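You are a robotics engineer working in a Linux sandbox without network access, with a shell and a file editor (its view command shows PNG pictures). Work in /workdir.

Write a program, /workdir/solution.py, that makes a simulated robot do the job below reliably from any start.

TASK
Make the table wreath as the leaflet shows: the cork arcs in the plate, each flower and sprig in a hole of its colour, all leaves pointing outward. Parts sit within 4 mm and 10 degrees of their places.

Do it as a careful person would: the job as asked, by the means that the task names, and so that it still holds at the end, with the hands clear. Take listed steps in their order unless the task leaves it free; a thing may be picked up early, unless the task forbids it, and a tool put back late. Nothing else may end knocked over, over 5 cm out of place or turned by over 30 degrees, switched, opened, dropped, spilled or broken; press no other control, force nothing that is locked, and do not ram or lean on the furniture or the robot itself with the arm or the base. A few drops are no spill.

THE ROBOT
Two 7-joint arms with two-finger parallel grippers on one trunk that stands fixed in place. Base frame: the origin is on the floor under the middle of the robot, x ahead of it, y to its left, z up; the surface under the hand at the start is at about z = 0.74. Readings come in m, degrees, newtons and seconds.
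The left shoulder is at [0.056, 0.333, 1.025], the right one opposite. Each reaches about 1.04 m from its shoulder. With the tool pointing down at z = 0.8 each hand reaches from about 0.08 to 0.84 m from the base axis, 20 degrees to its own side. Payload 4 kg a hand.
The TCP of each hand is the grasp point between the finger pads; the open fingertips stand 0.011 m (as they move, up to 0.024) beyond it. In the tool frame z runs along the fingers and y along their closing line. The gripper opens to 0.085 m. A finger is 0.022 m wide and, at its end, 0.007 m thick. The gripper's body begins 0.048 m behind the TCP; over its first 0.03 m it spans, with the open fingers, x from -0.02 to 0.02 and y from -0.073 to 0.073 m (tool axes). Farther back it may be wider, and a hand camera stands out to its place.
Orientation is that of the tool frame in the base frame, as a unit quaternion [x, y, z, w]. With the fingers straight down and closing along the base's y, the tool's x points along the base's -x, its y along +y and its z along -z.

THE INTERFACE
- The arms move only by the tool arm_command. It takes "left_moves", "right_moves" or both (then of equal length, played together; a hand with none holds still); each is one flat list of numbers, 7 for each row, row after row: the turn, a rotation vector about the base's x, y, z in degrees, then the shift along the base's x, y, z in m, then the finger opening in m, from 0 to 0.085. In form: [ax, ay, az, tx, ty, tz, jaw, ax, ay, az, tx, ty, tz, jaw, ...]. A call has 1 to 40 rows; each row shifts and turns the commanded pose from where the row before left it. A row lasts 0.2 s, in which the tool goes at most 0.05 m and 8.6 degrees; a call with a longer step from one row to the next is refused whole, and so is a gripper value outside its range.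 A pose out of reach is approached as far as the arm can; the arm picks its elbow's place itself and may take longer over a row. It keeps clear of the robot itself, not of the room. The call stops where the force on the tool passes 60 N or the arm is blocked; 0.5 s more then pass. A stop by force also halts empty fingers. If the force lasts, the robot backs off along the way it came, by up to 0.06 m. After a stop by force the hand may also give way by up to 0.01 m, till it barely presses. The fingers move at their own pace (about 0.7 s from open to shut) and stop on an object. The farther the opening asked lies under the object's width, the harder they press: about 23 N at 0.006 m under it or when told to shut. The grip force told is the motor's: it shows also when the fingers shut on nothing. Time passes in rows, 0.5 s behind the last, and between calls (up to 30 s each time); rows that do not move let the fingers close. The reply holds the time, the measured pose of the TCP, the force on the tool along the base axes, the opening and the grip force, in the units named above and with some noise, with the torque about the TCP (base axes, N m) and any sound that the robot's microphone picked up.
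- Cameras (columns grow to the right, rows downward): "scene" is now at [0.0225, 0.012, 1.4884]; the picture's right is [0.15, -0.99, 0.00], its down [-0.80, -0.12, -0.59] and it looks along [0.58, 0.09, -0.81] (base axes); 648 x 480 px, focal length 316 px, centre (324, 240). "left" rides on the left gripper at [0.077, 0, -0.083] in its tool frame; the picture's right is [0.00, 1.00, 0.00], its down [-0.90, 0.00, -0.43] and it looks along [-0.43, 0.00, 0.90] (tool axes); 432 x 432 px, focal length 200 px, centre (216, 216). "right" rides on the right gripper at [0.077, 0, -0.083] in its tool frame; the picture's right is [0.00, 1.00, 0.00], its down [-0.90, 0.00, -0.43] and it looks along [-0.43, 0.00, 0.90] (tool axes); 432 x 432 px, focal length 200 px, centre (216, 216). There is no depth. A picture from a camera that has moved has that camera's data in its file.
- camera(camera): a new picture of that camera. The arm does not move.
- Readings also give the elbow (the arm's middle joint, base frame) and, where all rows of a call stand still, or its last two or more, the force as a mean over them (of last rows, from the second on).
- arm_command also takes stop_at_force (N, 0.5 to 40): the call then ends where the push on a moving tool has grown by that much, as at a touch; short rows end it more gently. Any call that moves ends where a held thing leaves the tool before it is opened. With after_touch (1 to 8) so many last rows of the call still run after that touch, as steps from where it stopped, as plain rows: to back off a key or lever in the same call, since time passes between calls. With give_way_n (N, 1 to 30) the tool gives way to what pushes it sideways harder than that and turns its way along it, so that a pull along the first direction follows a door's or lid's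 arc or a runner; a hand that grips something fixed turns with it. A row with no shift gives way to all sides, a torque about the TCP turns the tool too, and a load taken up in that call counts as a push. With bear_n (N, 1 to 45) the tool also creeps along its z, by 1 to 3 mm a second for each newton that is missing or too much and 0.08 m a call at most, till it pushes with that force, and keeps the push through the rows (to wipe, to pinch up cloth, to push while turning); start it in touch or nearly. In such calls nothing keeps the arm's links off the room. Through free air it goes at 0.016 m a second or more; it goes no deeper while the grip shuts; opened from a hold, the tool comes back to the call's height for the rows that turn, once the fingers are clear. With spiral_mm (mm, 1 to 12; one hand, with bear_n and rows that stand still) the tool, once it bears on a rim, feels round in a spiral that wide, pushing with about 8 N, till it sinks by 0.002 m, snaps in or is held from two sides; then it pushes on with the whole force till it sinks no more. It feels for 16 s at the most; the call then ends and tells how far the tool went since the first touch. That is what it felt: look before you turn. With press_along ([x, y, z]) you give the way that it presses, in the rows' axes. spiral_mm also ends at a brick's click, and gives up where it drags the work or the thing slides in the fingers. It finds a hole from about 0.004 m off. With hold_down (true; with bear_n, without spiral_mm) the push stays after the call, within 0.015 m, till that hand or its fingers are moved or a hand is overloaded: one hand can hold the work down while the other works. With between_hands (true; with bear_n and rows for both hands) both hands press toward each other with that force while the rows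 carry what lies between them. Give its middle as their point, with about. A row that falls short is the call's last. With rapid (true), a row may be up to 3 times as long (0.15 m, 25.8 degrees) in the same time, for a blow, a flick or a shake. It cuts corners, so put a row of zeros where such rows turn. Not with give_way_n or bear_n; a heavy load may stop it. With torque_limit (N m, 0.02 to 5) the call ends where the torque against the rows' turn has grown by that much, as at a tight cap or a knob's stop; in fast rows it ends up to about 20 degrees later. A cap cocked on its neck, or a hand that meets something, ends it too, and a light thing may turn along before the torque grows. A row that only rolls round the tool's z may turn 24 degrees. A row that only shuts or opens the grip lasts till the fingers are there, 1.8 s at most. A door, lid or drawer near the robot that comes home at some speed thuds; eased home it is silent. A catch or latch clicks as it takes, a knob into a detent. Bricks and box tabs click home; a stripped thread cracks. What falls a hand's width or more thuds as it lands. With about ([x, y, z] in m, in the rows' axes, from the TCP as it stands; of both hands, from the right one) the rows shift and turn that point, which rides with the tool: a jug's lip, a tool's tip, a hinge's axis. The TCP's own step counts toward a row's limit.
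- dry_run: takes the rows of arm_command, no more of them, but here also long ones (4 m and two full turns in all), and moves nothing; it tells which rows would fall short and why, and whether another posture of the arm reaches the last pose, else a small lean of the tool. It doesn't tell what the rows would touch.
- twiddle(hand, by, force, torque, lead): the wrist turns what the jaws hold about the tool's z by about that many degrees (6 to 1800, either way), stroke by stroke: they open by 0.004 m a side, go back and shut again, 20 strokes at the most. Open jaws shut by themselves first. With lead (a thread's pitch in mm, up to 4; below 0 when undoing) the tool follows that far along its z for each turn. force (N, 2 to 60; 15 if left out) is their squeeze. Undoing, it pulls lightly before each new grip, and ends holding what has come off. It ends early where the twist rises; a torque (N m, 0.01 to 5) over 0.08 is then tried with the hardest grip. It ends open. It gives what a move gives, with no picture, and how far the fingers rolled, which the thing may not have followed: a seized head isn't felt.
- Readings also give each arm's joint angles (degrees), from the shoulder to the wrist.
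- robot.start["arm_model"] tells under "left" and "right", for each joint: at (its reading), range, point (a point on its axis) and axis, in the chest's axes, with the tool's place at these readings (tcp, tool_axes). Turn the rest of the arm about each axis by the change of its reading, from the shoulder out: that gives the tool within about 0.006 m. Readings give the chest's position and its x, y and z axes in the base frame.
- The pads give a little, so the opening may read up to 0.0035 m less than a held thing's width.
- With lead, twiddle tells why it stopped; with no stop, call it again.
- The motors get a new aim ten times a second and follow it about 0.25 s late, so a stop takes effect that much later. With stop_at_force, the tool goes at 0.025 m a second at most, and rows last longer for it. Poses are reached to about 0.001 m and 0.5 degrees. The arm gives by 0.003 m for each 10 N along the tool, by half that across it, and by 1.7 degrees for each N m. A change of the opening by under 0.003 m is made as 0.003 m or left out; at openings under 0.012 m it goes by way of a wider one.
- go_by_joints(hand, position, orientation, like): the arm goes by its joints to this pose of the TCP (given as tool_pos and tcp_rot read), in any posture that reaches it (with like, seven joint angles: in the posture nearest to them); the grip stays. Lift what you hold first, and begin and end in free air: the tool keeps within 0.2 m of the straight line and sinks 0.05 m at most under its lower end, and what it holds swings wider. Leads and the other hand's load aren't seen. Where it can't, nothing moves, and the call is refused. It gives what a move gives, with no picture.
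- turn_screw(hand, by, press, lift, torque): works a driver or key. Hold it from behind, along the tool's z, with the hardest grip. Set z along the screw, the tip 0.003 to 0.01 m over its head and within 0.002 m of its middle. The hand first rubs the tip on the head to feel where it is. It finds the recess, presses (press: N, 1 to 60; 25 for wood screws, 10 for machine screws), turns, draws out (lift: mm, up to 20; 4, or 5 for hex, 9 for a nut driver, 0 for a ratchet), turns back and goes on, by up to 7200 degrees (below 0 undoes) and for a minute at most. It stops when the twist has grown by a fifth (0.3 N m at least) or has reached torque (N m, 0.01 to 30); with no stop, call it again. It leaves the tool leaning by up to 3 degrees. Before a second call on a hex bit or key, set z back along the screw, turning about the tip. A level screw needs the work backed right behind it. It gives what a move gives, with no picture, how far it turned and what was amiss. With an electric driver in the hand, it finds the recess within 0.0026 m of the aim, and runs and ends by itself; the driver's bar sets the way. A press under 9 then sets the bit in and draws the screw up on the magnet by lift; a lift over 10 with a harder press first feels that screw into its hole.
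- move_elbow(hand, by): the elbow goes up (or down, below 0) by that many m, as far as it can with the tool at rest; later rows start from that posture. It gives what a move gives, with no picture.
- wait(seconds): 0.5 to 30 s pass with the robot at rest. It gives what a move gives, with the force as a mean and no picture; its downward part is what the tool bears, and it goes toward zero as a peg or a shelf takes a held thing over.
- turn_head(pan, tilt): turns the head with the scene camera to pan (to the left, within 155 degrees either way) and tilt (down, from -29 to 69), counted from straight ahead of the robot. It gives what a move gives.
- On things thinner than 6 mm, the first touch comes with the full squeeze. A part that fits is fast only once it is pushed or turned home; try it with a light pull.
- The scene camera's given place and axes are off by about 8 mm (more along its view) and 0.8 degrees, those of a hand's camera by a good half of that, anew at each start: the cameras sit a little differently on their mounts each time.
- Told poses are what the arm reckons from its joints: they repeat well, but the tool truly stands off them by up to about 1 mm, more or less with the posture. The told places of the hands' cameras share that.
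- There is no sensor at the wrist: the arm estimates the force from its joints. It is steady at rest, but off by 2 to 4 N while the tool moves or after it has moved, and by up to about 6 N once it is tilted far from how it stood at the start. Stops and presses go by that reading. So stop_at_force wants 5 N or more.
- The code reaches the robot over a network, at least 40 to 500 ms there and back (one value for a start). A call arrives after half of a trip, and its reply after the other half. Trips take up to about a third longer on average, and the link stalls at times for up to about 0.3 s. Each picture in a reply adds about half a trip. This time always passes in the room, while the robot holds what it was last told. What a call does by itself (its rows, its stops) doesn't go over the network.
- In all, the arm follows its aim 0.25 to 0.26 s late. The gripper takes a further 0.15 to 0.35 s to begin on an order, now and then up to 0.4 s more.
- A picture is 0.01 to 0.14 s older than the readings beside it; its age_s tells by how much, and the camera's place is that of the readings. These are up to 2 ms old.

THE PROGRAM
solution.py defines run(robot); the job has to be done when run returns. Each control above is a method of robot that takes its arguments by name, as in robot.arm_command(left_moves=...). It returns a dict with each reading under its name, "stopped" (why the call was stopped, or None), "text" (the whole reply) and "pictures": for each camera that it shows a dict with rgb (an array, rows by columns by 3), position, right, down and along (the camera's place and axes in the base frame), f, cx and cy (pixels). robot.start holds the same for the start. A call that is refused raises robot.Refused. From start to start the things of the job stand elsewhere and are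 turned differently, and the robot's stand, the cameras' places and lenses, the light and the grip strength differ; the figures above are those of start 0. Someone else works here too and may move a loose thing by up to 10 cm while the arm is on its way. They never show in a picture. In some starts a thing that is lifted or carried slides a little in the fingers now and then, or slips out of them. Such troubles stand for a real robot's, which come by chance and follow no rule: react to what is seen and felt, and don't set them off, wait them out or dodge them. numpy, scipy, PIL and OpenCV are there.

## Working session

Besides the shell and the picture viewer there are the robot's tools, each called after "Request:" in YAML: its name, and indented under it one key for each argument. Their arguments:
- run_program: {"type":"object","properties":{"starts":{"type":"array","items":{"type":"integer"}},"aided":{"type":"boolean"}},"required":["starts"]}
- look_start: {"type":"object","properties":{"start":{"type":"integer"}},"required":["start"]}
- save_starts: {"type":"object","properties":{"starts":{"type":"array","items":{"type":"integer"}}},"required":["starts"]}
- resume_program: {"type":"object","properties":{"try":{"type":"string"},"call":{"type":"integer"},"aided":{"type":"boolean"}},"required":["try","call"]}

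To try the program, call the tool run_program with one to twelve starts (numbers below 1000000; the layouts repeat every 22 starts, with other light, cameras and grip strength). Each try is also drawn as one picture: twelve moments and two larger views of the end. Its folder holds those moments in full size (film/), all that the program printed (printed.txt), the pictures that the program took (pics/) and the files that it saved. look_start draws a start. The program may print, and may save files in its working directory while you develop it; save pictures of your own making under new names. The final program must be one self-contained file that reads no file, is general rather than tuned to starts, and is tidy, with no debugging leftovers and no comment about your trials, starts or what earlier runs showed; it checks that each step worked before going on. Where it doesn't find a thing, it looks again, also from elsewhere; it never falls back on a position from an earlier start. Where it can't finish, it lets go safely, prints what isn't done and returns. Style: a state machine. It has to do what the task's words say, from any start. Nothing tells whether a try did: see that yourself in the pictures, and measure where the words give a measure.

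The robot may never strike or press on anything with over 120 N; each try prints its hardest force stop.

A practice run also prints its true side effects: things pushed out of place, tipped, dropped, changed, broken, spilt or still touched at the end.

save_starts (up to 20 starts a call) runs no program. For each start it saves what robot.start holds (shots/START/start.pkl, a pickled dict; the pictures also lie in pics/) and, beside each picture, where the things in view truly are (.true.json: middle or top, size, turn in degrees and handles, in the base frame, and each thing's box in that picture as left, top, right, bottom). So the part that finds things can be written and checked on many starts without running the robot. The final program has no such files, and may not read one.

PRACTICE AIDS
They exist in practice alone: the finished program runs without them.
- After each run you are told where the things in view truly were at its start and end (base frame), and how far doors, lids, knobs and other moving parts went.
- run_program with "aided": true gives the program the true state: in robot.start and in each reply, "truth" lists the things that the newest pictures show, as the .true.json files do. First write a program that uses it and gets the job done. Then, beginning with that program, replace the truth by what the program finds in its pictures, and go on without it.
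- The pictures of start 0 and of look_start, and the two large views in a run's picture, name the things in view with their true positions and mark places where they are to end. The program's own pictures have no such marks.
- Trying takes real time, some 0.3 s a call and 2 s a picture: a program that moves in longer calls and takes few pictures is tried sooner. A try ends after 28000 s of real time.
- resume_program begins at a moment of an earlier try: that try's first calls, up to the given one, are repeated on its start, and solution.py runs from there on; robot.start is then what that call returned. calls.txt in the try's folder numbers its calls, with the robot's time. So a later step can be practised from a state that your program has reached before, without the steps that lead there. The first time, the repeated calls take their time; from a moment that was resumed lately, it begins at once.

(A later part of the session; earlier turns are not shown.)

```bash
cd /workdir; cat src/d_bench.py src/e_rig.py
```

```text
# ---------------------------------------------------------------- arcs, plate, racks and leaflet

# An arc's frame has its origin at the centre of its curve, at the height of its top, and x through its middle.
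ARC_INNER, ARC_OUTER, ARC_HEIGHT, ARC_HALF_ANGLE = 0.073, 0.115, 0.024, 43.6
ARC_MIDDLE = np.array([0.094, 0, 0])
ARC_PIECES = np.array([[radius * heading(angle + end) - depth * Z for end in (-7.5, 7.5) for depth in (0, ARC_HEIGHT)
                        for radius in (ARC_INNER - MM, ARC_OUTER + 2 * MM)] for angle in np.arange(-37.5, 40, 15)])
HOLE_COLOURS = ("green", "pink", "green", "yellow")
HOLES = heading(np.array([-33.75, -11.25, 11.25, 33.75])) * np.array([[0.098], [0.093], [0.098], [0.093]])
PLATE_RADIUS, PLATE_TOP, CORK_TOP = 0.125, TABLE + 0.016, TABLE + 0.032


def flat_pose(place, yaw):
    return pose(place, turn(Z, yaw))


def fit_flat_pose(model, seen):
    """The level pose that lays the model's points best on the seen ones."""
    a, b = model - model.mean(0), seen - seen.mean(0)
    axes = turn(Z, bearing([(a[:, :2] * b[:, :2]).sum(), np.cross(a, b)[:, 2].sum()]))
    return pose(seen.mean(0) - axes @ model.mean(0), axes)


def ring_response(view, colour, middles):
    """How much a ring of that colour stands out at these places, against the brightness round it."""
    spokes = heading(np.arange(0, 360, 45.0))
    inside, outside = (view.sample(view.rgb, middles[..., None, :] + r * spokes) for r in (6.3 * MM, 11 * MM))
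    contrast = np.sort((inside - outside) @ np.float32(RING_CONTRAST[colour]), -1)
    return contrast[..., 1:5].mean(-1) / (np.median(outside[..., 1], -1) + 20)


def blobs(view, mask, z, smallest, largest):
    """The middles, at the height z, of the patches of a mask whose width lies in that range."""
    _, _, stats, middles = cv2.connectedComponentsWithStats((mask & (view.blocked == 0)).astype(np.uint8))
    places = view.on_level(middles[1:], z)
    pixel = view.project(places)[1] / view.f
    widths = pixel * np.sqrt(4 / np.pi * stats[1:, cv2.CC_STAT_AREA])
    return places[(widths > smallest) & (widths < largest) & (pixel < 4 * MM)]


def measure_rings(view, arc):
    """The rings of the arc that show well, by hole number."""
    places = apply(arc, HOLES)
    found = {k: measure_ring(view, HOLE_COLOURS[k], places[k]) for k in np.flatnonzero(view.sees(places))}
    return {k: middle for k, middle in found.items() if middle is not None}


def refit_arc(views, arc):
    """The arc's pose from its rings in these views, or None where too few of them show."""
    rings = [item for view in views for item in measure_rings(view, arc).items()]
    numbers, seen = np.array([k for k, _ in rings], int), np.array([middle for _, middle in rings])
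    while len(set(numbers)) >= 3:
        arc = fit_flat_pose(HOLES[numbers], seen)
        miss = length(apply(arc, HOLES[numbers]) - seen)
        if miss.max() < 2 * MM:
            return arc
        numbers, seen = np.delete(numbers, miss.argmax()), np.delete(seen, miss.argmax(), 0)
    return None


def find_arcs(view, z):
    """The poses of the arcs whose top, at about the height z, shows in one view."""
    arcs = []
    yaws = np.arange(0, 360, 2.0)
    spread = np.array([(HOLES - HOLES[1]) @ turn(Z, yaw).T for yaw in yaws])
    for pink in blobs(view, view.scores["pink"] > 0, z, 8 * MM, 22 * MM):
        responses = np.array([ring_response(view, HOLE_COLOURS[k], pink + spread[:, k]) for k in (0, 2, 3)])
        best = np.clip(responses, 1e-3, 0.3).prod(0).argmax()
        if responses[:, best].min() > 0.03:
            arc = refit_arc([view], fit_flat_pose(HOLES, pink + spread[best]))
            arcs += [] if arc is None else [arc]
    return arcs


def same_arc(a, b, within=0.03):
    return length(apply(a, ARC_MIDDLE) - apply(b, ARC_MIDDLE)) < within and angle_between(a[:3, 0], b[:3, 0]) < 20


# The plate's frame has its origin in its middle, at the height of the seated arcs' tops, and x along a divider.
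PLATE_PROFILE = np.array([[122.9, 0], [124.7, 2.2], [124.7, 12.8]]) * MM  # radius and depth of the rim's corners
SEARCH_X, SEARCH_Y = (0.15, 1.0), (-0.7, 0.75)


def search_grid(step, z):
    return level_grid(np.arange(*SEARCH_X, step), np.arange(*SEARCH_Y, step), z)


def mosaic(views, images, grid):
    """The mean of the views' images over a grid of points, and how many views see each point."""
    seen = np.array([view.sees(grid) for view in views])
    values = np.array([view.sample(image.astype(np.float32), grid) for view, image in zip(views, images)])
    return ((values * seen).sum(0) / np.maximum(seen.sum(0), 1)).astype(np.float32), seen.sum(0)


def spot_plate(views):
    """Roughly where the brown plate is, or None."""
    step = 4 * MM
    grid = search_grid(step, PLATE_TOP)
    brown, _ = mosaic(views, [view.scores["plate"] > 0 for view in views], grid)
    r = np.hypot(*np.mgrid[-40:41, -40:41]) * step
    zones = [(r < 0.068, 1.0), (r < 0.122, 0.6), ((r > 0.13) & (r < 0.16), -1.5)]
    score = cv2.filter2D(brown, -1, sum(weight * zone / zone.sum() for zone, weight in zones))
    return grid.reshape(-1, 3)[score.argmax()] if score.max() > 0.5 else None


def fit_plate_middle(views, guess):
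    """The plate's middle from its outline, or None where too little of it shows."""
    spokes, middle = heading(np.arange(0, 360, 3.0)), np.array([guess[0], guess[1], PLATE_TOP])
    pixel = min(length(middle - view.eye) / view.f for view in views)
    for reach, floor in ((12 * MM, 0.6), (5 * MM, 0.5), (3 * MM, 0.0)):
        edges = []
        for view in views:
            table = np.percentile(view.sample(view.rgb[..., 1], middle + 0.145 * spokes), 75)
            dark = -np.log(np.maximum(view.rgb[..., 1], np.float32(floor * table)) + 25)  # hides the rim's inner groove
            slope = ((view.eye - middle) @ spokes.T - PLATE_RADIUS) / (view.eye[2] - PLATE_TOP)
            rim = middle + (PLATE_PROFILE[:, 0] + slope[:, None] * PLATE_PROFILE[:, 1]).max(1)[:, None] * spokes
            offsets, rise = find_edges(view, dark, rim, spokes, reach + pixel, 0.4 * pixel)
            within, beyond = (view.sample(view.scores["plate"], rim + (offsets + k * pixel)[:, None] * spokes)
                              for k in (-3, 3))
            edges.append((offsets, rise * (within > beyond) * (within > -3)))
        offsets, rise = np.concatenate(edges, 1)
        outward = np.tile(spokes, (len(views), 1))
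        shift, growth, good = fit_circle(offsets, outward, rise > 0.08, 0.6 * pixel, stiffness=12.0)
        middle += shift
    sound = good.sum() >= 35 and length(outward[good].mean(0)) < 0.8 and abs(growth) < 1.0 * MM + pixel
    return middle if sound else None


def fit_plate_yaw(views, middle):
    """The direction of the dividers, whose tops are lighter than their flanks, or None."""
    angles = np.arange(0, 360, 0.2)
    lines = middle + heading(angles)[:, None] * np.linspace(0.078, 0.112, 12)[:, None]
    across, total = heading(angles + 90)[:, None], 0
    for view in views:
        light = np.log(view.rgb.sum(2) + 20)
        ridge = sum(sign * view.sample(light, lines + at * MM * across)
                    for at, sign in ((-2.5, -1), (-0.5, 1), (0.5, 1), (2.5, -1)))
        bare = view.sees(lines) & (view.sample(view.scores["plate"], lines) > -8)
        total = total + np.median(ridge * bare, 1).reshape(4, -1).sum(0)
    total = cv2.GaussianBlur(np.tile(total, 3)[None], (0, 0), 1.5)[0, len(total):2 * len(total)]
    return wrap(angles[total.argmax()], 90) if total.max() > 0.1 else None


LEAFLET_WIDTH, LEAFLET_HEIGHT, LEAFLET_LEAN = 0.425, 0.305, 30.0


def find_leaflet(views, plate):
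    """The level pose of the middle of the leaflet's foot, where its white meets the table behind the plate."""
    step, best = 4 * MM, (0.25, None)
    pale = [view.rgb[..., 2] > 0.8 * view.rgb[..., 1] for view in views]
    inside = np.abs(np.arange(-68, 69)) * step < LEAFLET_WIDTH / 2
    foot = np.where(inside, 1 / inside.sum(), -0.7 / (~inside).sum())
    kernel = np.array([-1.0 * inside / inside.sum()] * 3 + [0 * foot] + [foot] * 3) / 3
    for yaw in range(-14, 15, 2):
        grid = apply(flat_pose((*plate[:2], TABLE), yaw),
                     level_grid(np.arange(0.11, 0.55, step), np.arange(-0.62, 0.62, step), 0.0))
        score = cv2.filter2D(mosaic(views, pale, grid)[0], -1, kernel)[:, 68:-68]
        if score.max() > best[0]:
            best = (score.max(), flat_pose(grid[:, 68:-68].reshape(-1, 3)[score.argmax()], yaw))
    return best[1]


def leaflet_balls(leaflet):
    up = turn(Y, LEAFLET_LEAN) @ Z
    face = [h * up + w * Y + 0.006 * X for h in np.linspace(0, LEAFLET_HEIGHT, 21)
            for w in np.linspace(-0.5, 0.5, 29) * LEAFLET_WIDTH]
    return np.pad(apply(leaflet, face), ((0, 0), (0, 1)), constant_values=0.012)


RACK_TOP, RACK_LENGTH, RACK_PITCH = TABLE + 0.025, 0.27, 0.075
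RACK_WIDTHS = {0.050: 0.085, 0.072: 0.120}  # by the distance between the two rows of holes
Rack = namedtuple("Rack", "pose half holes")


def find_racks(views):
    """The two wooden racks, told by their two rows of four dark holes."""
    dots = []
    for view in views:
        light = view.rgb[..., 0]
        around = cv2.morphologyEx(light, cv2.MORPH_CLOSE, np.ones((11, 11), np.uint8))
        found = blobs(view, light < 0.62 * around, RACK_TOP, 2.5 * MM, 11 * MM)
        rim = found[:, None] + 9 * MM * heading(np.arange(0, 360, 45.0))
        R, G, B = np.moveaxis(view.sample(view.rgb, rim), -1, 0)
        dots.append(found[((R > 1.12 * G) & (R < 1.55 * G) & (B < 0.8 * G) & (B > 0.4 * G)).mean(1) > 0.8])
    dots = np.concatenate(dots)
    racks = []
    for rows, width in RACK_WIDTHS.items() if len(dots) else ():
        holes = level_grid(RACK_PITCH * (np.arange(4) - 1.5), [-rows / 2, rows / 2], 0.0).reshape(-1, 3)
        turned = np.array([holes @ turn(Z, yaw).T for yaw in range(-90, 90, 2)])
        seeds = dots[np.unique(np.round(dots / 0.008), axis=0, return_index=True)[1]]
        guesses = (seeds[:, None, None, None] + turned[:, None] - turned[:, :, None]).reshape(-1, 8, 3)
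        gaps, nearest = cKDTree(dots).query(guesses, distance_upper_bound=6 * MM)
        support = np.maximum(1 - (gaps / (6 * MM)) ** 2, 0).sum(1)
        likely = np.argsort(-support)[:400]
        covered = mosaic(views, [view.scores["green"] > 0 for view in views], guesses[likely])[0]
        best = likely[(support[likely] + 0.6 * (np.minimum(2 * covered, 1) * np.isinf(gaps[likely])).sum(1)).argmax()]
        hit = np.isfinite(gaps[best])
        if hit.sum() >= 4:
            T = fit_flat_pose(holes[hit], dots[nearest[best, hit]])
            racks.append(Rack(T, np.array([RACK_LENGTH, width]) / 2, apply(T, holes)))
    return racks

# ---------------------------------------------------------------- the robot

LIGHT_GRIP = 10.5  # N


class Hand:
    """One arm with its gripper and camera.  Its poses are the true ones, as far as the calibration knows them."""

    def __init__(self, rig, name, chest):
        self.rig, self.name, self.side = rig, name, SIDE[name]
        self.arm = Arm(rig.readings["arm_model"][name], chest)
        self.joint_offsets, self.base_offset = np.zeros(7), np.zeros(3)
        self.jaw = self.opening
        self.aim = self.tool
        self.load = np.zeros((0, 4))

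    @property
    def other(self):
        return self.rig.hands[OTHER[self.name]]

    @property
    def joints(self):
        return np.array(self.rig.readings[self.name + "_joint angles"])

    @property
    def opening(self):
        return self.rig.readings[self.name + "_opening"]

    @property
    def force(self):
        return self.rig.readings[self.name + "_grasp_force"]

    @property
    def tool(self):
        readings = self.rig.readings
        told = pose(readings[self.name + "_tool_pos"], Rotation.from_quat(readings[self.name + "_tcp_rot"]).as_matrix())
        return self.error(self.joints) @ told

    @property
    def boxes(self):
        return gripper_boxes(min(self.opening, OPEN))

    def error(self, q):
        """What takes a told pose to the true one in the posture q."""
        told, true = self.arm.forward([q, q + self.joint_offsets])[0]
        return shifted(true, self.base_offset) @ inverse(told)

    def rows(self, waypoints, step):
        rows, last = [], self.aim
        for T in waypoints:
            shift, spin = difference(last, T)
            count = int(max(1, np.ceil(length(shift) / step), np.ceil(length(spin) / 8)))
            rows += [[*(spin / count), *(shift / count), self.jaw]] * count
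            last = T
        return rows

    def play(self, rows, **options):
        for first in range(0, len(rows), 40):
            moves = [float(number) for row in rows[first:first + 40] for number in row]
            self.rig.readings = self.rig.robot.arm_command(**{self.name + "_moves": moves}, **options)
            if self.rig.readings["stopped"]:
                return False
        return True

    def line(self, *waypoints, step=0.035, **options):
        """Goes straight through the waypoints; tells whether it came to the last one."""
        free = self.play(self.rows(waypoints, step), **options)
        shift, spin = difference(self.tool, waypoints[-1])
        arrived = free and length(shift) < 4 * MM and length(spin) < 3
        self.aim = waypoints[-1] if arrived else self.tool
        return arrived

    def settle(self, T, within=0.4 * MM):
        """Goes to T and takes out what the arm misses it by."""
        arrived = self.line(T)
        for _ in range(3):
            shift, spin = difference(self.tool, T)
            if not arrived or (length(shift) < within and length(spin) < 0.6):
                break
            self.play([[*(0.7 * spin), *(0.7 * shift), self.jaw]])
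        return arrived

    def grip(self, opening):
        self.jaw = float(np.clip(opening, 0, OPEN))
        self.play([[0, 0, 0, 0, 0, 0, self.jaw]] * 3)

    def squeeze(self, width):
        """Shuts the fingers step by step on something frail of about that width, till they hold it lightly."""
        if self.jaw > width:
            self.grip(width - 2 * MM)
        while self.force < LIGHT_GRIP and self.jaw > width - 0.012:
            self.grip(self.jaw - max((LIGHT_GRIP + 2 - self.force) / 4.5, 1.0) * MM)

    def swing(self, q):
        """Goes to the posture q by the joints, or where that is refused by rows along the same way."""
        T = self.arm.forward(q)[0][0]
        try:
            self.rig.readings = self.rig.robot.go_by_joints(
                hand=self.name, position=T[:3, 3].tolist(), like=[float(angle) for angle in q],
                orientation=Rotation.from_matrix(T[:3, :3]).as_quat().tolist())
            self.aim = self.error(q) @ T
            if self.rig.readings["stopped"] or length(difference(self.tool, self.aim)[0]) > 4 * MM:
                self.aim = self.tool
        except self.rig.robot.Refused:
            way = np.linspace(self.joints, q, 2 + int(np.abs(q - self.joints).max() / 7))[1:]
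            self.line(*self.arm.forward(way)[0])
        shift, spin = difference(self.tool, T)
        if length(shift) > 0.01 or length(spin) > 5:
            raise Setback(f"the {self.name} arm found no way")


Sighting = namedtuple("Sighting", "camera joints told f centre rings")  # a ring is its arc, its hole and its pixel


class Rig:
    """The two hands and the three cameras."""

    def __init__(self, robot):
        self.robot, self.readings = robot, robot.start
        chest = pose(robot.start["chest position"], np.array(robot.start["chest axes"]).T)
        self.hands = {name: Hand(self, name, chest) for name in HANDS}
        self.mounts = {camera: np.eye(4) for camera in ("scene",) + HANDS}
        self.gains = {camera: np.ones(3) for camera in self.mounts}
        for camera, picture in robot.start["pictures"].items():
            self.gains[camera] = white_balance(self.view_of(camera, picture))
        self.sightings, self.sighted_arcs = [], []

    def look(self, camera):
        return self.view_of(camera, self.robot.camera(camera=camera)["pictures"][camera])

    def view_of(self, camera, picture):
        view = View(camera, picture, self.gains[camera])
        if camera in HANDS:
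            view.joints = self.hands[camera].joints
            self.place(view)
        for hand in self.hands.values():
            corners = apply(hand.tool, box_corners(hand.boxes))
            for box in corners[:FINGER_AND_PALM_BOXES] if hand.name == camera else corners:
                view.block(box)
        view.n, view.raw_blocked = getattr(self.robot, "n", 0), view.blocked.copy()  # DEV
        return view

    def place(self, view):
        view.pose = self.hands[view.camera].error(view.joints) @ view.told @ self.mounts[view.camera]

    def calibrate(self, views, z):
        """Adds the arcs that these views show at the height z to the sightings, and fits the hands to all of them."""
        first = len(self.sighted_arcs)
        for view in views:
            rings = []
            for arc in find_arcs(view, z):
                known = [k for k in range(first, len(self.sighted_arcs)) if same_arc(arc, self.sighted_arcs[k])]
                if not known:
                    known = [len(self.sighted_arcs)]
                    self.sighted_arcs.append(arc)
                rings += [(known[0], k, *view.project(ring)[0]) for k, ring in measure_rings(view, arc).items()]
            if rings:
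                self.sightings.append(Sighting(view.camera, view.joints, view.told, view.f, view.centre, np.array(rings)))
        if self.sightings:
            self.adjust()
        for view in views:
            self.place(view)

    def adjust(self):
        """Bundle adjustment of the camera mounts, the joints' offsets and the sighted arcs."""
        views = self.sightings
        rings = np.concatenate([view.rings for view in views])
        in_view = np.concatenate([[k] * len(view.rings) for k, view in enumerate(views)])
        on_arc, holes = rings[:, 0].astype(int), HOLES[rings[:, 1].astype(int)]
        by_hand = np.array([HANDS.index(view.camera) for view in views])
        told, arcs = np.array([view.told for view in views]), np.array(self.sighted_arcs)
        chains = [self.hands[view.camera].arm.forward(view.joints) for view in views]
        pivots, axes = (np.concatenate([chain[k] for chain in chains]) for k in (1, 2))
        levers = np.cross(axes, told[:, None, :3, 3] - pivots)
        lenses = np.array([[view.f, *view.centre] for view in views])[in_view]
        hand_spread = np.array([4 * MM] * 3 + [0.008] * 3 + [0.002] * 7 + [0.6 * MM] * 3)
        spread = np.concatenate([hand_spread, hand_spread, np.full(3 * len(views), 0.2 * MM),
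                                 np.tile([0.02, 0.02, 0.1], len(arcs))])

        def parts(x):
            hands, slack, moves = np.split(x * spread, [32, 32 + 3 * len(views)])
            return hands.reshape(2, 16), slack.reshape(-1, 3), moves.reshape(-1, 3)

        def residuals(x):
            hands, slack, moves = parts(x)
            own = hands[by_hand]
            sway = Rotation.from_rotvec((own[:, 6:13, None] * axes).sum(1)).as_matrix()
            R = sway @ told[:, :3, :3] @ Rotation.from_rotvec(own[:, 3:6]).as_matrix()
            eyes = (told[:, :3, 3] + (told[:, :3, :3] @ own[:, :3, None])[..., 0]
                    + (own[:, 6:13, None] * levers).sum(1) + own[:, 13:] + slack)
            turned = Rotation.from_rotvec(moves[:, 2:] * Z).as_matrix() @ arcs[:, :3, :3]
            places = (turned[on_arc] @ holes[..., None])[..., 0] + (arcs[:, :3, 3] + moves * (X + Y))[on_arc]
            local = ((places - eyes[in_view])[:, None] @ R[in_view])[:, 0]
            miss = (lenses[:, 1:] + lenses[:, :1] * local[:, :2] / local[:, 2:] - rings[:, 2:]) / 0.15
            softened = miss / (1 + (miss ** 2).sum(1, keepdims=True) / 4) ** 0.35
            return np.concatenate([softened.ravel(), x])

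        fit = least_squares(residuals, np.zeros(len(spread)), method="lm", max_nfev=60 * len(spread))
        hands, _, moves = parts(fit.x)
        self.sighted_arcs = [pose(arc[:3, 3] + move * (X + Y), turn(Z, np.degrees(move[2])) @ arc[:3, :3])
                             for arc, move in zip(arcs, moves)]
        for name, own in zip(HANDS, hands):
            hand = self.hands[name]
            self.mounts[name] = pose(own[:3], Rotation.from_rotvec(own[3:6]).as_matrix())
            hand.joint_offsets, hand.base_offset = np.degrees(own[6:13]), own[13:]
            hand.aim = hand.tool
```

```bash
cd /workdir; cat src/f_parts.py
```

```text
# ---------------------------------------------------------------- sprigs, roses and buttercups

def circle_of_balls(count, radius, z, size, phase=0.0):
    return [(*(radius * heading(phase + 360.0 * k / count))[:2], z, size) for k in range(count)]


def stem_balls(collar):
    return ([(0, 0, 1.5, 1.6)] + [(0, 0, z, 2.9) for z in np.arange(3.4, collar, 2.0)]
            + circle_of_balls(8, 4.1, collar + 2, 2.0))


def leaf_balls():
    half = np.array([(3, 0), (3.5, 7), (7, 13.5), (13, 19), (20, 22), (27, 22.5), (35, 21), (42, 18.5), (39, 10.5),
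                     (47, 6.5), (55.5, 0)], float)
    outline = np.concatenate([half, half[-2::-1] * (1, -1)])
    sheet = np.zeros((60 * 4, 50 * 4), np.uint8)
    cv2.fillPoly(sheet, [np.round((outline + (0, 25))[:, ::-1] * 4).astype(np.int32)], 1)
    depth = cv2.distanceTransform(sheet, cv2.DIST_L2, 5) / 4
    rim = max(cv2.findContours((depth > 1.1).astype(np.uint8), cv2.RETR_LIST, cv2.CHAIN_APPROX_NONE)[0], key=len)
    inner = [(x, y) for x in range(22, 240, 18) for y in range(10, 200, 18) if depth[x, y] > 3.5]
    places = np.concatenate([rim[::8, 0, ::-1], inner]) / 4 - (0, 25)
    return [(x, y, 22 + 0.137 * (x - 5), 1.3) for x, y in places]


def head_balls(profile):
    return [ball for radius, z, size in profile
            for ball in circle_of_balls(max(1, int(7.5 * radius / size)), radius, z, size, 7.0 * z)]


class Kind:
    """A kind of part: a green stem with a coloured crown, made up of balls (x, y, z, radius)."""

    def __init__(self, name, hole, colour, green, crown, middle, width):
        self.name, self.hole, self.colour = name, hole, colour
        self.balls = np.array(green + crown) * MM
        self.green = np.arange(len(self.balls)) < len(green)
        self.leafy = self.balls[:, 0].max() > 0.03
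        self.middle, self.width, self.height = middle * MM * Z, width * MM, self.balls[:, 2:].sum(1).max()
        self.pinched = {"crown": [self.middle], "stem": [2 * MM * Z, 14 * MM * Z],
                        "leaf": MM * np.array([(15, 0, 23.4), (40, -15, 26.8), (40, 15, 26.8)])}
        self.on_leaf = self.green & (self.balls[:, 3] < 1.4 * MM)
        areas = [(self.green & ~self.on_leaf, 200 if self.leafy else 350), (self.on_leaf, 1700), (~self.green, 400)]
        self.areas = sum(area * group / max(group.sum(), 1) for group, area in areas)


SPRIG = Kind("sprig", "green", "white", stem_balls(18.5) + [(0, 0, z, 3.9) for z in (24.5, 27, 29.5)] + leaf_balls(),
             circle_of_balls(3, 5.2, 42.6, 4.4, 180) + circle_of_balls(3, 5.2, 35.3, 4.4), 39.0, 17.8)
ROSE = Kind("rose", "pink", "pink", stem_balls(19.5),
            head_balls([(0, 35, 12), (7, 30, 6.5), (12.5, 36, 6.5), (15, 41, 4.3), (7, 43, 4.5)]), 38.0, 39.2)
BUTTERCUP = Kind("buttercup", "yellow", "yellow", stem_balls(19.5),
                 head_balls([(0, 35, 12), (7, 30, 6.5), (11.3, 35.5, 6.5), (10, 41.5, 4.8)]), 36.5, 36.3)
KINDS = (SPRIG, ROSE, BUTTERCUP)


class Part(namedtuple("Part", "kind pose")):
    @property
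    def middle(self):
        return apply(self.pose, self.kind.middle)

    @property
    def balls(self):
        return moved_balls(self.pose, self.kind.balls)

    @property
    def centre(self):
        return self.balls[:, :3].mean(0)

    @property
    def tilt(self):
        return angle_between(self.pose[:3, 2], Z)


def solid(mask):
    """The mask without its cracks and small holes."""
    mask = cv2.morphologyEx(mask.astype(np.uint8), cv2.MORPH_CLOSE, np.ones((3, 3), np.uint8))
    _, labels, stats, _ = cv2.connectedComponentsWithStats(1 - mask, connectivity=4)
    return (mask > 0) | (stats[:, cv2.CC_STAT_AREA] < 150)[labels]


def signed_distance(mask):
    mask = mask.astype(np.uint8)
    return cv2.distanceTransform(1 - mask, cv2.DIST_L2, 5) - cv2.distanceTransform(mask, cv2.DIST_L2, 5) + mask - 0.5


def matted(mask, rgb):
    """The mask with each pixel near its edge given to the side whose colour it is nearer to."""
    mask = mask.astype(np.uint8)
    around = cv2.dilate(mask, cv2.getStructuringElement(cv2.MORPH_ELLIPSE, (7, 7)))
    core = cv2.erode(mask, np.ones((3, 3), np.uint8))
    edge = np.nonzero(around - core)
    sides = [cv2.blur(np.dstack([rgb, np.ones_like(rgb[..., 0])]) * side[..., None], (11, 11))[edge]
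             for side in (mask, 1 - around)]
    inside, outside = (length(rgb[edge] - side[:, :3] / np.maximum(side[:, 3:], 1e-4)) for side in sides)
    core[edge] = inside < outside
    return core > 0


class Silhouette:
    """What one view shows of a part near a place, at twice the picture's resolution.

    Each of the lists `strays`, `slopes`, `support` and `outlines` has one entry for the green and one for the crown.
    """

    ZOOM = 2

    def __init__(self, view, kind, near, carrier=np.eye(4)):
        pixel, depth = view.project(apply(carrier, near))
        self.view, self.kind, self.weight = view, kind, min(1.0, 0.16 / depth)
        self.camera = inverse(carrier) @ view.pose
        reach = int(min(200, (0.085 if kind.leafy else 0.065) * view.f / depth))
        corner = np.round(pixel).astype(int) - reach
        self.f, self.centre = self.ZOOM * view.f, self.ZOOM * (view.centre - corner)
        zoom = self.ZOOM * np.column_stack([np.eye(2), -corner])

        def cut(image, outside):
            return cv2.warpAffine(image, zoom, (2 * self.ZOOM * reach,) * 2, borderValue=outside)

        rgb = cut(view.rgb, 0)
        shown = {colour: solid(cut(view.scores[colour], -9) > 0) for colour in ("green", "pink", "yellow", kind.colour)}
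        shown["green"] = matted(shown["green"], rgb)
        cover = (cut(view.blocked, 1) > 0) | shown["green"] | shown["pink"] | shown["yellow"]
        if not kind.leafy:
            light = rgb[..., 0].copy()
            cover |= light < 0.5 * cv2.morphologyEx(light, cv2.MORPH_CLOSE, np.ones((1 + reach // 3,) * 2))
        self.strays, self.slopes, self.support, self.outlines = [], [], [], []
        for own in (shown["green"], shown[kind.colour]):
            stray = signed_distance(cv2.morphologyEx(np.uint8(cover | own), cv2.MORPH_CLOSE, np.ones((5, 5))))
            slope = np.dstack([cv2.Sobel(stray, cv2.CV_32F, *order, ksize=5) / 128 for order in ((1, 0), (0, 1))])
            points = np.argwhere((signed_distance(own) == -0.5) & (stray > -1.5))[::3, ::-1].astype(np.float32)
            self.strays.append(stray)
            self.slopes.append(slope)
            self.support.append(cv2.GaussianBlur(own - np.float32(stray > 0), (0, 0), 1.5))
            self.outlines.append(points + 0.5 * unit(sample(slope, points)) if len(points) else points)

    def project(self, points):
        local = (points - self.camera[:3, 3]) @ self.camera[:3, :3]
        local[..., 2] = np.maximum(local[..., 2], 0.01)
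        return self.centre + self.f * local[..., :2] / local[..., 2:], local

    def at_berries(self, pixels, poses):
        """Whether pixels lie where the berries of sprigs at these poses may hide what is green."""
        middle, local = self.project((poses[..., :3, :3] @ self.kind.middle + poses[..., :3, 3])[..., None, :])
        return self.kind.leafy & (length(pixels - middle) < 11.5 * MM * self.f / local[..., 2])

    def agreement(self, poses, points, chosen):
        """For the chosen balls at these places: 1 on their own colour, -1 on the background, else 0."""
        pixels, green = self.project(points)[0], self.kind.green[chosen]
        values = np.empty(pixels.shape[:-1], np.float32)
        for image, group in zip(self.support, (green, ~green)):
            values[..., group] = sample(image, pixels[..., group, :])
        return np.where(green & self.at_berries(pixels, poses), np.maximum(values, 0), values)

    def overlap(self, T, points, visible):
        """For green and crown, the areas (mm^2) that the balls cover: in all, of their colour, of the background."""
        pixels, local = self.project(points)
        radii = self.kind.balls[:, 3] * self.f / local[:, 2]
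        areas = []
        for image, group in zip(self.support, (self.kind.green, ~self.kind.green)):
            drawn = np.zeros(image.shape, np.uint8)
            for (u, v), radius in zip(np.clip(pixels, -1e3, 3e3)[group & visible], radii[group & visible]):
                cv2.circle(drawn, (int(8 * u), int(8 * v)), int(8 * radius), 1, -1, shift=3)
            if (group & visible & self.kind.on_leaf).sum() > 3:
                gap = np.ones((1 + 2 * int(1.6 * radii[self.kind.on_leaf].max()),) * 2)
                drawn = cv2.morphologyEx(drawn, cv2.MORPH_CLOSE, gap)
            values = image[drawn > 0]
            excused = self.at_berries(np.argwhere(drawn)[:, ::-1], T) & group[0]
            areas.append([len(values), values[values > 0].sum(), -values[(values < 0) & ~excused].sum()])
        return np.array(areas) * (local[:, 2].mean() / self.f / MM) ** 2

    def misfit(self, T, points, visible):
        """By how far balls and outlines miss each other (m), and the slopes of that for a shift and a turn."""
        pixels, local = self.project(points)
        scale = local[:, 2] / self.f
        radii = self.kind.balls[:, 3] / scale
        balls, misses, normals = [], [], []
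        for k, members in enumerate((np.flatnonzero(self.kind.green), np.flatnonzero(~self.kind.green))):
            strays = sample(self.strays[k], pixels[members], -99.0) + radii[members] - 0.7
            out = (strays > 0) & visible[members] & ~(self.at_berries(pixels[members], T) & (k == 0))
            outline = self.outlines[k][~(self.at_berries(self.outlines[k], T) & (k == 0))]
            apart = np.hypot(*(pixels[members].T[:, None] - outline.T[..., None])) - radii[members]
            nearest, gap = members[apart.argmin(1)], apart.min(1)
            near = gap * scale[nearest] < 7 * MM
            balls += [members[out], nearest[near]]
            misses += [strays[out], gap[near]]
            normals += [sample(self.slopes[k], pixels[members])[out], unit(pixels[nearest] - outline)[near]]
        balls, misses, normals = (np.concatenate(items) for items in (balls, misses, normals))
        deeper = -(normals * local[balls, :2]).sum(1) / local[balls, 2]
        pushes = np.column_stack([normals, deeper]) @ self.camera[:3, :3].T
        sharp = self.kind.green[balls] | self.kind.leafy
        twists = np.cross(points[balls] - apply(T, self.kind.middle), pushes) * sharp[:, None]
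        return misses * scale[balls], np.column_stack([pushes, twists]), self.weight * np.where(sharp, 1.0, 0.4)


Fit = namedtuple("Fit", "pose score seen missed")


class Fitter:
    """Finds the pose of a part from silhouettes.

    `bench` hides and bears a part that is not held; `pinched` are the points of a held one that lie between the pads.
    """

    def __init__(self, silhouettes, bench=None, pinched=np.zeros((0, 3))):
        self.silhouettes, self.kind, self.bench, self.pinched = silhouettes, silhouettes[0].kind, bench, pinched

    def visible(self, silhouette, points):
        return ~self.bench.hides(points, silhouette.view.eye) if self.bench else np.ones(points.shape[:-1], bool)

    def likelihood(self, poses, points, chosen=slice(None)):
        """A bonus for standing upright, less a penalty for floating or for sinking into something hard."""
        if not self.bench:
            return 0.0
        sunk, afloat = self.bench.footing(poses, points, self.kind.balls[chosen])
        upright = poses[..., 2, 2] > np.cos(np.radians(8))
        return (25.0 if self.kind.leafy else 60.0) * upright - 15 * sunk / MM - 5 * afloat / MM

    def glance(self, poses):
        """Rough scores for many poses."""
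        kind = self.kind
        chosen = np.arange(0, len(kind.balls), 3 if len(poses) > 500 else 1)
        points = kind.balls[chosen, :3] @ poses[:, :3, :3].transpose(0, 2, 1) + poses[:, None, :3, 3]
        score = 0
        for silhouette in self.silhouettes:
            values = silhouette.agreement(poses, points, chosen) * self.visible(silhouette, points)
            facing = np.abs((unit(silhouette.camera[:3, 3] - poses[:, :3, 3]) * poses[:, :3, 2]).sum(1, keepdims=True))
            shown = np.where(kind.on_leaf[chosen], np.maximum(facing, 0.15), np.sqrt(1.1 - facing ** 2))
            score = score + (values * np.where(kind.green[chosen], shown, 1)) @ kind.areas[chosen]
        return score * len(kind.balls) / len(chosen) / len(self.silhouettes) + self.likelihood(poses, points, chosen)

    def judge(self, T):
        points = apply(T, self.kind.balls[:, :3])
        areas = np.average([s.overlap(T, points, self.visible(s, points)) for s in self.silhouettes], 0,
                           [s.weight ** 2 for s in self.silhouettes])
        total, seen, missed = areas.sum(0)
        score = (areas[:, 1] - areas[:, 2]) @ ((1, 1.5) if self.kind.leafy else (2, 0.5))
        return Fit(T, score + self.likelihood(T, points), seen / max(total, 1), missed / max(total, 1))

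    def own_share(self, T, others):
        """The share of what speaks for the pose T that the balls of other parts do not account for."""
        points, own, total = apply(T, self.kind.balls[:, :3]), 0.0, 1e-6
        for silhouette in self.silhouettes:
            support = np.maximum(silhouette.agreement(T, points, slice(None)), 0) * self.kind.areas
            theirs, local = silhouette.project(others[:, :3])
            gaps = cdist(silhouette.project(points)[0], theirs) - (others[:, 3] + 3 * MM) * silhouette.f / local[:, 2]
            own += support[gaps.min(1, initial=1) > 0].sum()
            total += support.sum()
        return own / total

    def refine(self, T):
        """The nearby pose that fits best.  A flower that stands, and so hides its stem, is kept upright."""
        stands = self.bench and not self.kind.leafy and T[2, 2] > 0.9999
        damping = np.diag([0.3] * 3 + [1e4 if stands else 0.3 * 0.02 ** 2] * 3)
        for tolerance in np.maximum(np.geomspace(3 * MM, 0.3 * MM, 15), 0.5 * MM):
            points, pivot = apply(T, self.kind.balls[:, :3]), apply(T, self.kind.middle)
            terms = [s.misfit(T, points, self.visible(s, points)) for s in self.silhouettes]
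            misses, slopes, weights = (np.concatenate(items) for items in zip(*terms))
            weights = weights / (1 + (misses / tolerance) ** 2)
            for point in apply(T, self.pinched):
                misses, weights = np.append(misses, point[1]), np.append(weights, 15.0)
                slopes = np.vstack([slopes, np.append(Y, np.cross(point - pivot, Y))])
            step = -np.linalg.solve(slopes.T * weights @ slopes + damping, slopes.T @ (weights * misses))
            spin = Rotation.from_rotvec(step[3:]).as_matrix()
            T = pose(pivot + step[:3] + spin @ (T[:3, 3] - pivot), spin @ T[:3, :3])
        return T

    def best(self, guesses, tries=4):
        """Refines the most likely of the guesses that differ from each other, and keeps the best."""
        guesses = np.asarray(guesses)
        score = self.glance(guesses)
        marks = guesses @ np.array([[0, 0, 0, 1], [0.05 * self.kind.leafy, 0, 0.03, 1]]).T
        refined = []
        while len(refined) < tries and np.isfinite(score.max()):
            k = score.argmax()
            refined.append(self.refine(guesses[k]))
            score[np.abs(marks - marks[k]).max((1, 2)) < 0.016] = -np.inf
        return max(map(self.judge, refined), key=lambda fit: fit.score)


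def all_turns(kind):
    """Orientations that leave none that the kind of part can have far away."""
    k = np.arange(160) + 0.5
    ups = heading(137.508 * k) * np.sqrt(1 - (1 - k / 80) ** 2)[:, None] + np.outer(1 - k / 80, Z)
    spins = [turn(Z, angle) for angle in range(0, 360, 18 if kind.leafy else 360)]
    return np.array([frame(up, np.cross(up, (0.6, 0.7, 0.1))) @ spin for up in [Z, *ups] for spin in spins])


TURNS = {kind: all_turns(kind) for kind in KINDS}


def poses_about(kind, middle, turns):
    poses = np.tile(np.eye(4), (len(turns), 1, 1))
    poses[:, :3, :3], poses[:, :3, 3] = turns, middle - turns @ kind.middle
    return poses


def crown_evidence(view, kind):
    """A picture that is near 1 in the middle of patches of the crown's colour and size."""
    blur = 0.3 * kind.width * view.f / (view.eye[2] - TABLE)
    mask, green = (np.float32(view.scores[colour] > 0) for colour in (kind.colour, "green"))
    evidence = cv2.GaussianBlur(mask, (0, 0), blur)
    if not kind.leafy:
        return np.clip(1.3 * evidence, 0, 1)
    berries = np.clip(2.5 * (evidence - 1.2 * cv2.GaussianBlur(mask, (0, 0), 3.5 * blur)), 0, 1)
    return np.maximum(berries * np.clip(30 * cv2.GaussianBlur(green, (0, 0), 3 * blur), 0, 1), 0.25 * green)


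def find_crowns(views, kind, xs, ys, least=0.45):
    """The places over that stretch of the table where the views agree on a crown, the surest first."""
    images = [crown_evidence(view, kind) for view in views]
    grids = np.array([level_grid(xs, ys, z) for z in TABLE + np.arange(0.008, 0.066, 0.005)])
    means, counts = np.array([mosaic(views, images, grid) for grid in grids]).transpose(1, 0, 2, 3)
    score = means * np.minimum(counts, 1) * np.where(counts < 2, 0.6, 1)
    crowns = []
    while score.max() > least and len(crowns) < 30:
        peak = grids.reshape(-1, 3)[score.argmax()]
        around = length((grids[0] - peak)[..., :2])
        weights = np.maximum(score - 0.85 * score.max(), 0) * (around < 0.5 * kind.width)
        crowns.append((grids * weights[..., None]).sum((0, 1, 2)) / weights.sum())
        score[:, around < 0.85 * kind.width] = 0
    return crowns


def silhouettes_of(views, kind, crown):
    """Silhouettes from the views that show a crown at that place best."""
    margin = 0.015 * np.array([X, -X, Y, -Y])
    views = [view for view in views if view.sees(crown + margin).sum() >= 2]
    views.sort(key=lambda view: length(view.eye - crown) / view.sees(crown + 3 * margin).mean().clip(0.3))
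    return [Silhouette(view, kind, crown) for view in views[:4]]


def levelled(kind, T):
    """A flower's pose, spun about its stem so that its y axis is level."""
    return T if kind.leafy else pose(T[:3, 3], frame(T[:3, 2], np.cross(Z, T[:3, 2]) + 1e-6 * Y))


def find_parts(views, kind, bench, xs, ys):
    """All parts of a kind that the views show over that stretch of the table, the surest first."""
    crowns, beyond = find_crowns(views, kind, xs, ys), []
    for part in (part for part in bench.loose_parts if part.kind is kind):
        if not (xs[0] < part.middle[0] < xs[-1] and ys[0] < part.middle[1] < ys[-1]):
            beyond.append(part)
        elif all(length(part.middle - crown) > 6 * MM for crown in crowns):
            crowns.append(part.middle)
    fits = []
    for crown in crowns:
        silhouettes = silhouettes_of(views, kind, crown)
        if silhouettes and not bench.is_planted(kind, crown):
            fitter = Fitter(silhouettes, bench)
            fits.append((fitter.best(poses_about(kind, crown, TURNS[kind])), fitter))
    parts = []
    for fit, fitter in sorted(fits, key=lambda pair: -pair[0].score * max(pair[0].seen - pair[0].missed, 0) ** 3):
        part = Part(kind, levelled(kind, fit.pose))
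        others = [other.balls for other in [*parts, *beyond, *bench.planted.values()]
                  if length(other.middle - part.middle) < 0.15]
        share = fitter.own_share(fit.pose, np.concatenate([np.zeros((0, 4)), *others]))
        sunk, afloat = bench.footing(part.pose, part.balls[:, :3], kind.balls)
        on_wreath = length((part.centre - bench.plate[:3, 3])[:2]) < PLATE_RADIUS + 0.02
        print("  fit", kind.name, part.middle.round(3), np.round(fit[1:], 2), round(part.tilt), "own", round(share, 2), "sunk", round(sunk / MM), "afloat", round(afloat / MM))  # DEV
        if fit.seen > max(0.3, 1.25 * fit.missed) and share > 0.5 and sunk < 0.01 and afloat < 0.005 + 0.03 * on_wreath:
            parts.append(part)
    return parts


def slipped_poses(kind, T, grip):
    """Poses, in the tool frame, that a part at T may have after sliding about the point `grip`."""
    spins = [pose(axes=turn(Z, angle)) for angle in ((-40, -20, 0, 20, 40) if kind.leafy else (0,))]
    return [pose(grip + dx * X + dz * Z, turn(Y, swing)) @ pose(-grip) @ T @ spin for spin in spins
            for swing in (0, -12, 12, -25, 25, -45, 45, -70, 70) for dx in (0, -0.006, 0.006) for dz in (0, 0.006)]


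def fit_held_part(sights, kind, guess, grasp):
    """A held part's pose in the tool frame, from views that each come with the tool's pose at the time."""
    silhouettes = [Silhouette(view, kind, apply(guess, kind.middle), tool) for view, tool in sights]
    fitter = Fitter(silhouettes, pinched=kind.pinched[grasp.family])
    stayed = fitter.judge(fitter.refine(fitter.refine(guess)))
    slipped = fitter.best(slipped_poses(kind, guess, (tip_reach(grasp.width) - 6 * MM) * Z), 3)
    fit = slipped if slipped.score > stayed.score + 0.1 * abs(stayed.score) else stayed
    missed = [Fitter([silhouette]).judge(fit.pose).missed for silhouette in silhouettes]
    print("  held", "slipped" if fit is slipped else "", np.round(fit[2:4], 2), np.round(missed, 2), "mid", np.round(apply(fit.pose, kind.middle) / MM, 1), "moved", np.round((apply(fit.pose, kind.middle) - apply(guess, kind.middle)) / MM, 1), difference(guess, fit.pose)[1].round(1))  # DEV
    _show("held", silhouettes, fit.pose)  # DEV
    if fit.missed > 0.18 or fit.seen < 0.15 or max(missed) > 0.3:
        raise Setback(f"the held {kind.name} does not show clearly")
    return fit.pose


def picture_shift(before, after, points):
    """How far (m) a held thing at these points of the later view has moved between two views of its hand."""
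    pixels, depths = after.project(points)
    mask = np.zeros_like(after.blocked)
    cv2.fillConvexPoly(mask, cv2.convexHull(pixels.astype(np.int32)), 1)
    coloured = np.logical_or.reduce([before.scores[colour] > 0 for colour in ("green", "white", "pink", "yellow")])
    rows, columns = np.nonzero((mask > 0) & (before.blocked == 0) & coloured)
    if len(rows) < 60:
        return np.inf
    old, new = (np.log(view.rgb + 15) for view in (before, after))
    old, new = (image - cv2.GaussianBlur(image, (0, 0), 5) for image in (old, new))
    shifts = np.array(list(itertools.product(range(-9, 10), repeat=2)))
    patch = unit(old[rows, columns].ravel())
    match = np.array([patch @ unit(new[(rows + down) % len(new), (columns + right) % new.shape[1]].ravel())
                      for down, right in shifts])
    print("  shift", shifts[match.argmax()], match.max().round(2), match[len(match) // 2].round(2))  # DEV
    return length(shifts[match.argmax()]) * depths.mean() / after.f if match.max() > 0.4 else np.inf
```

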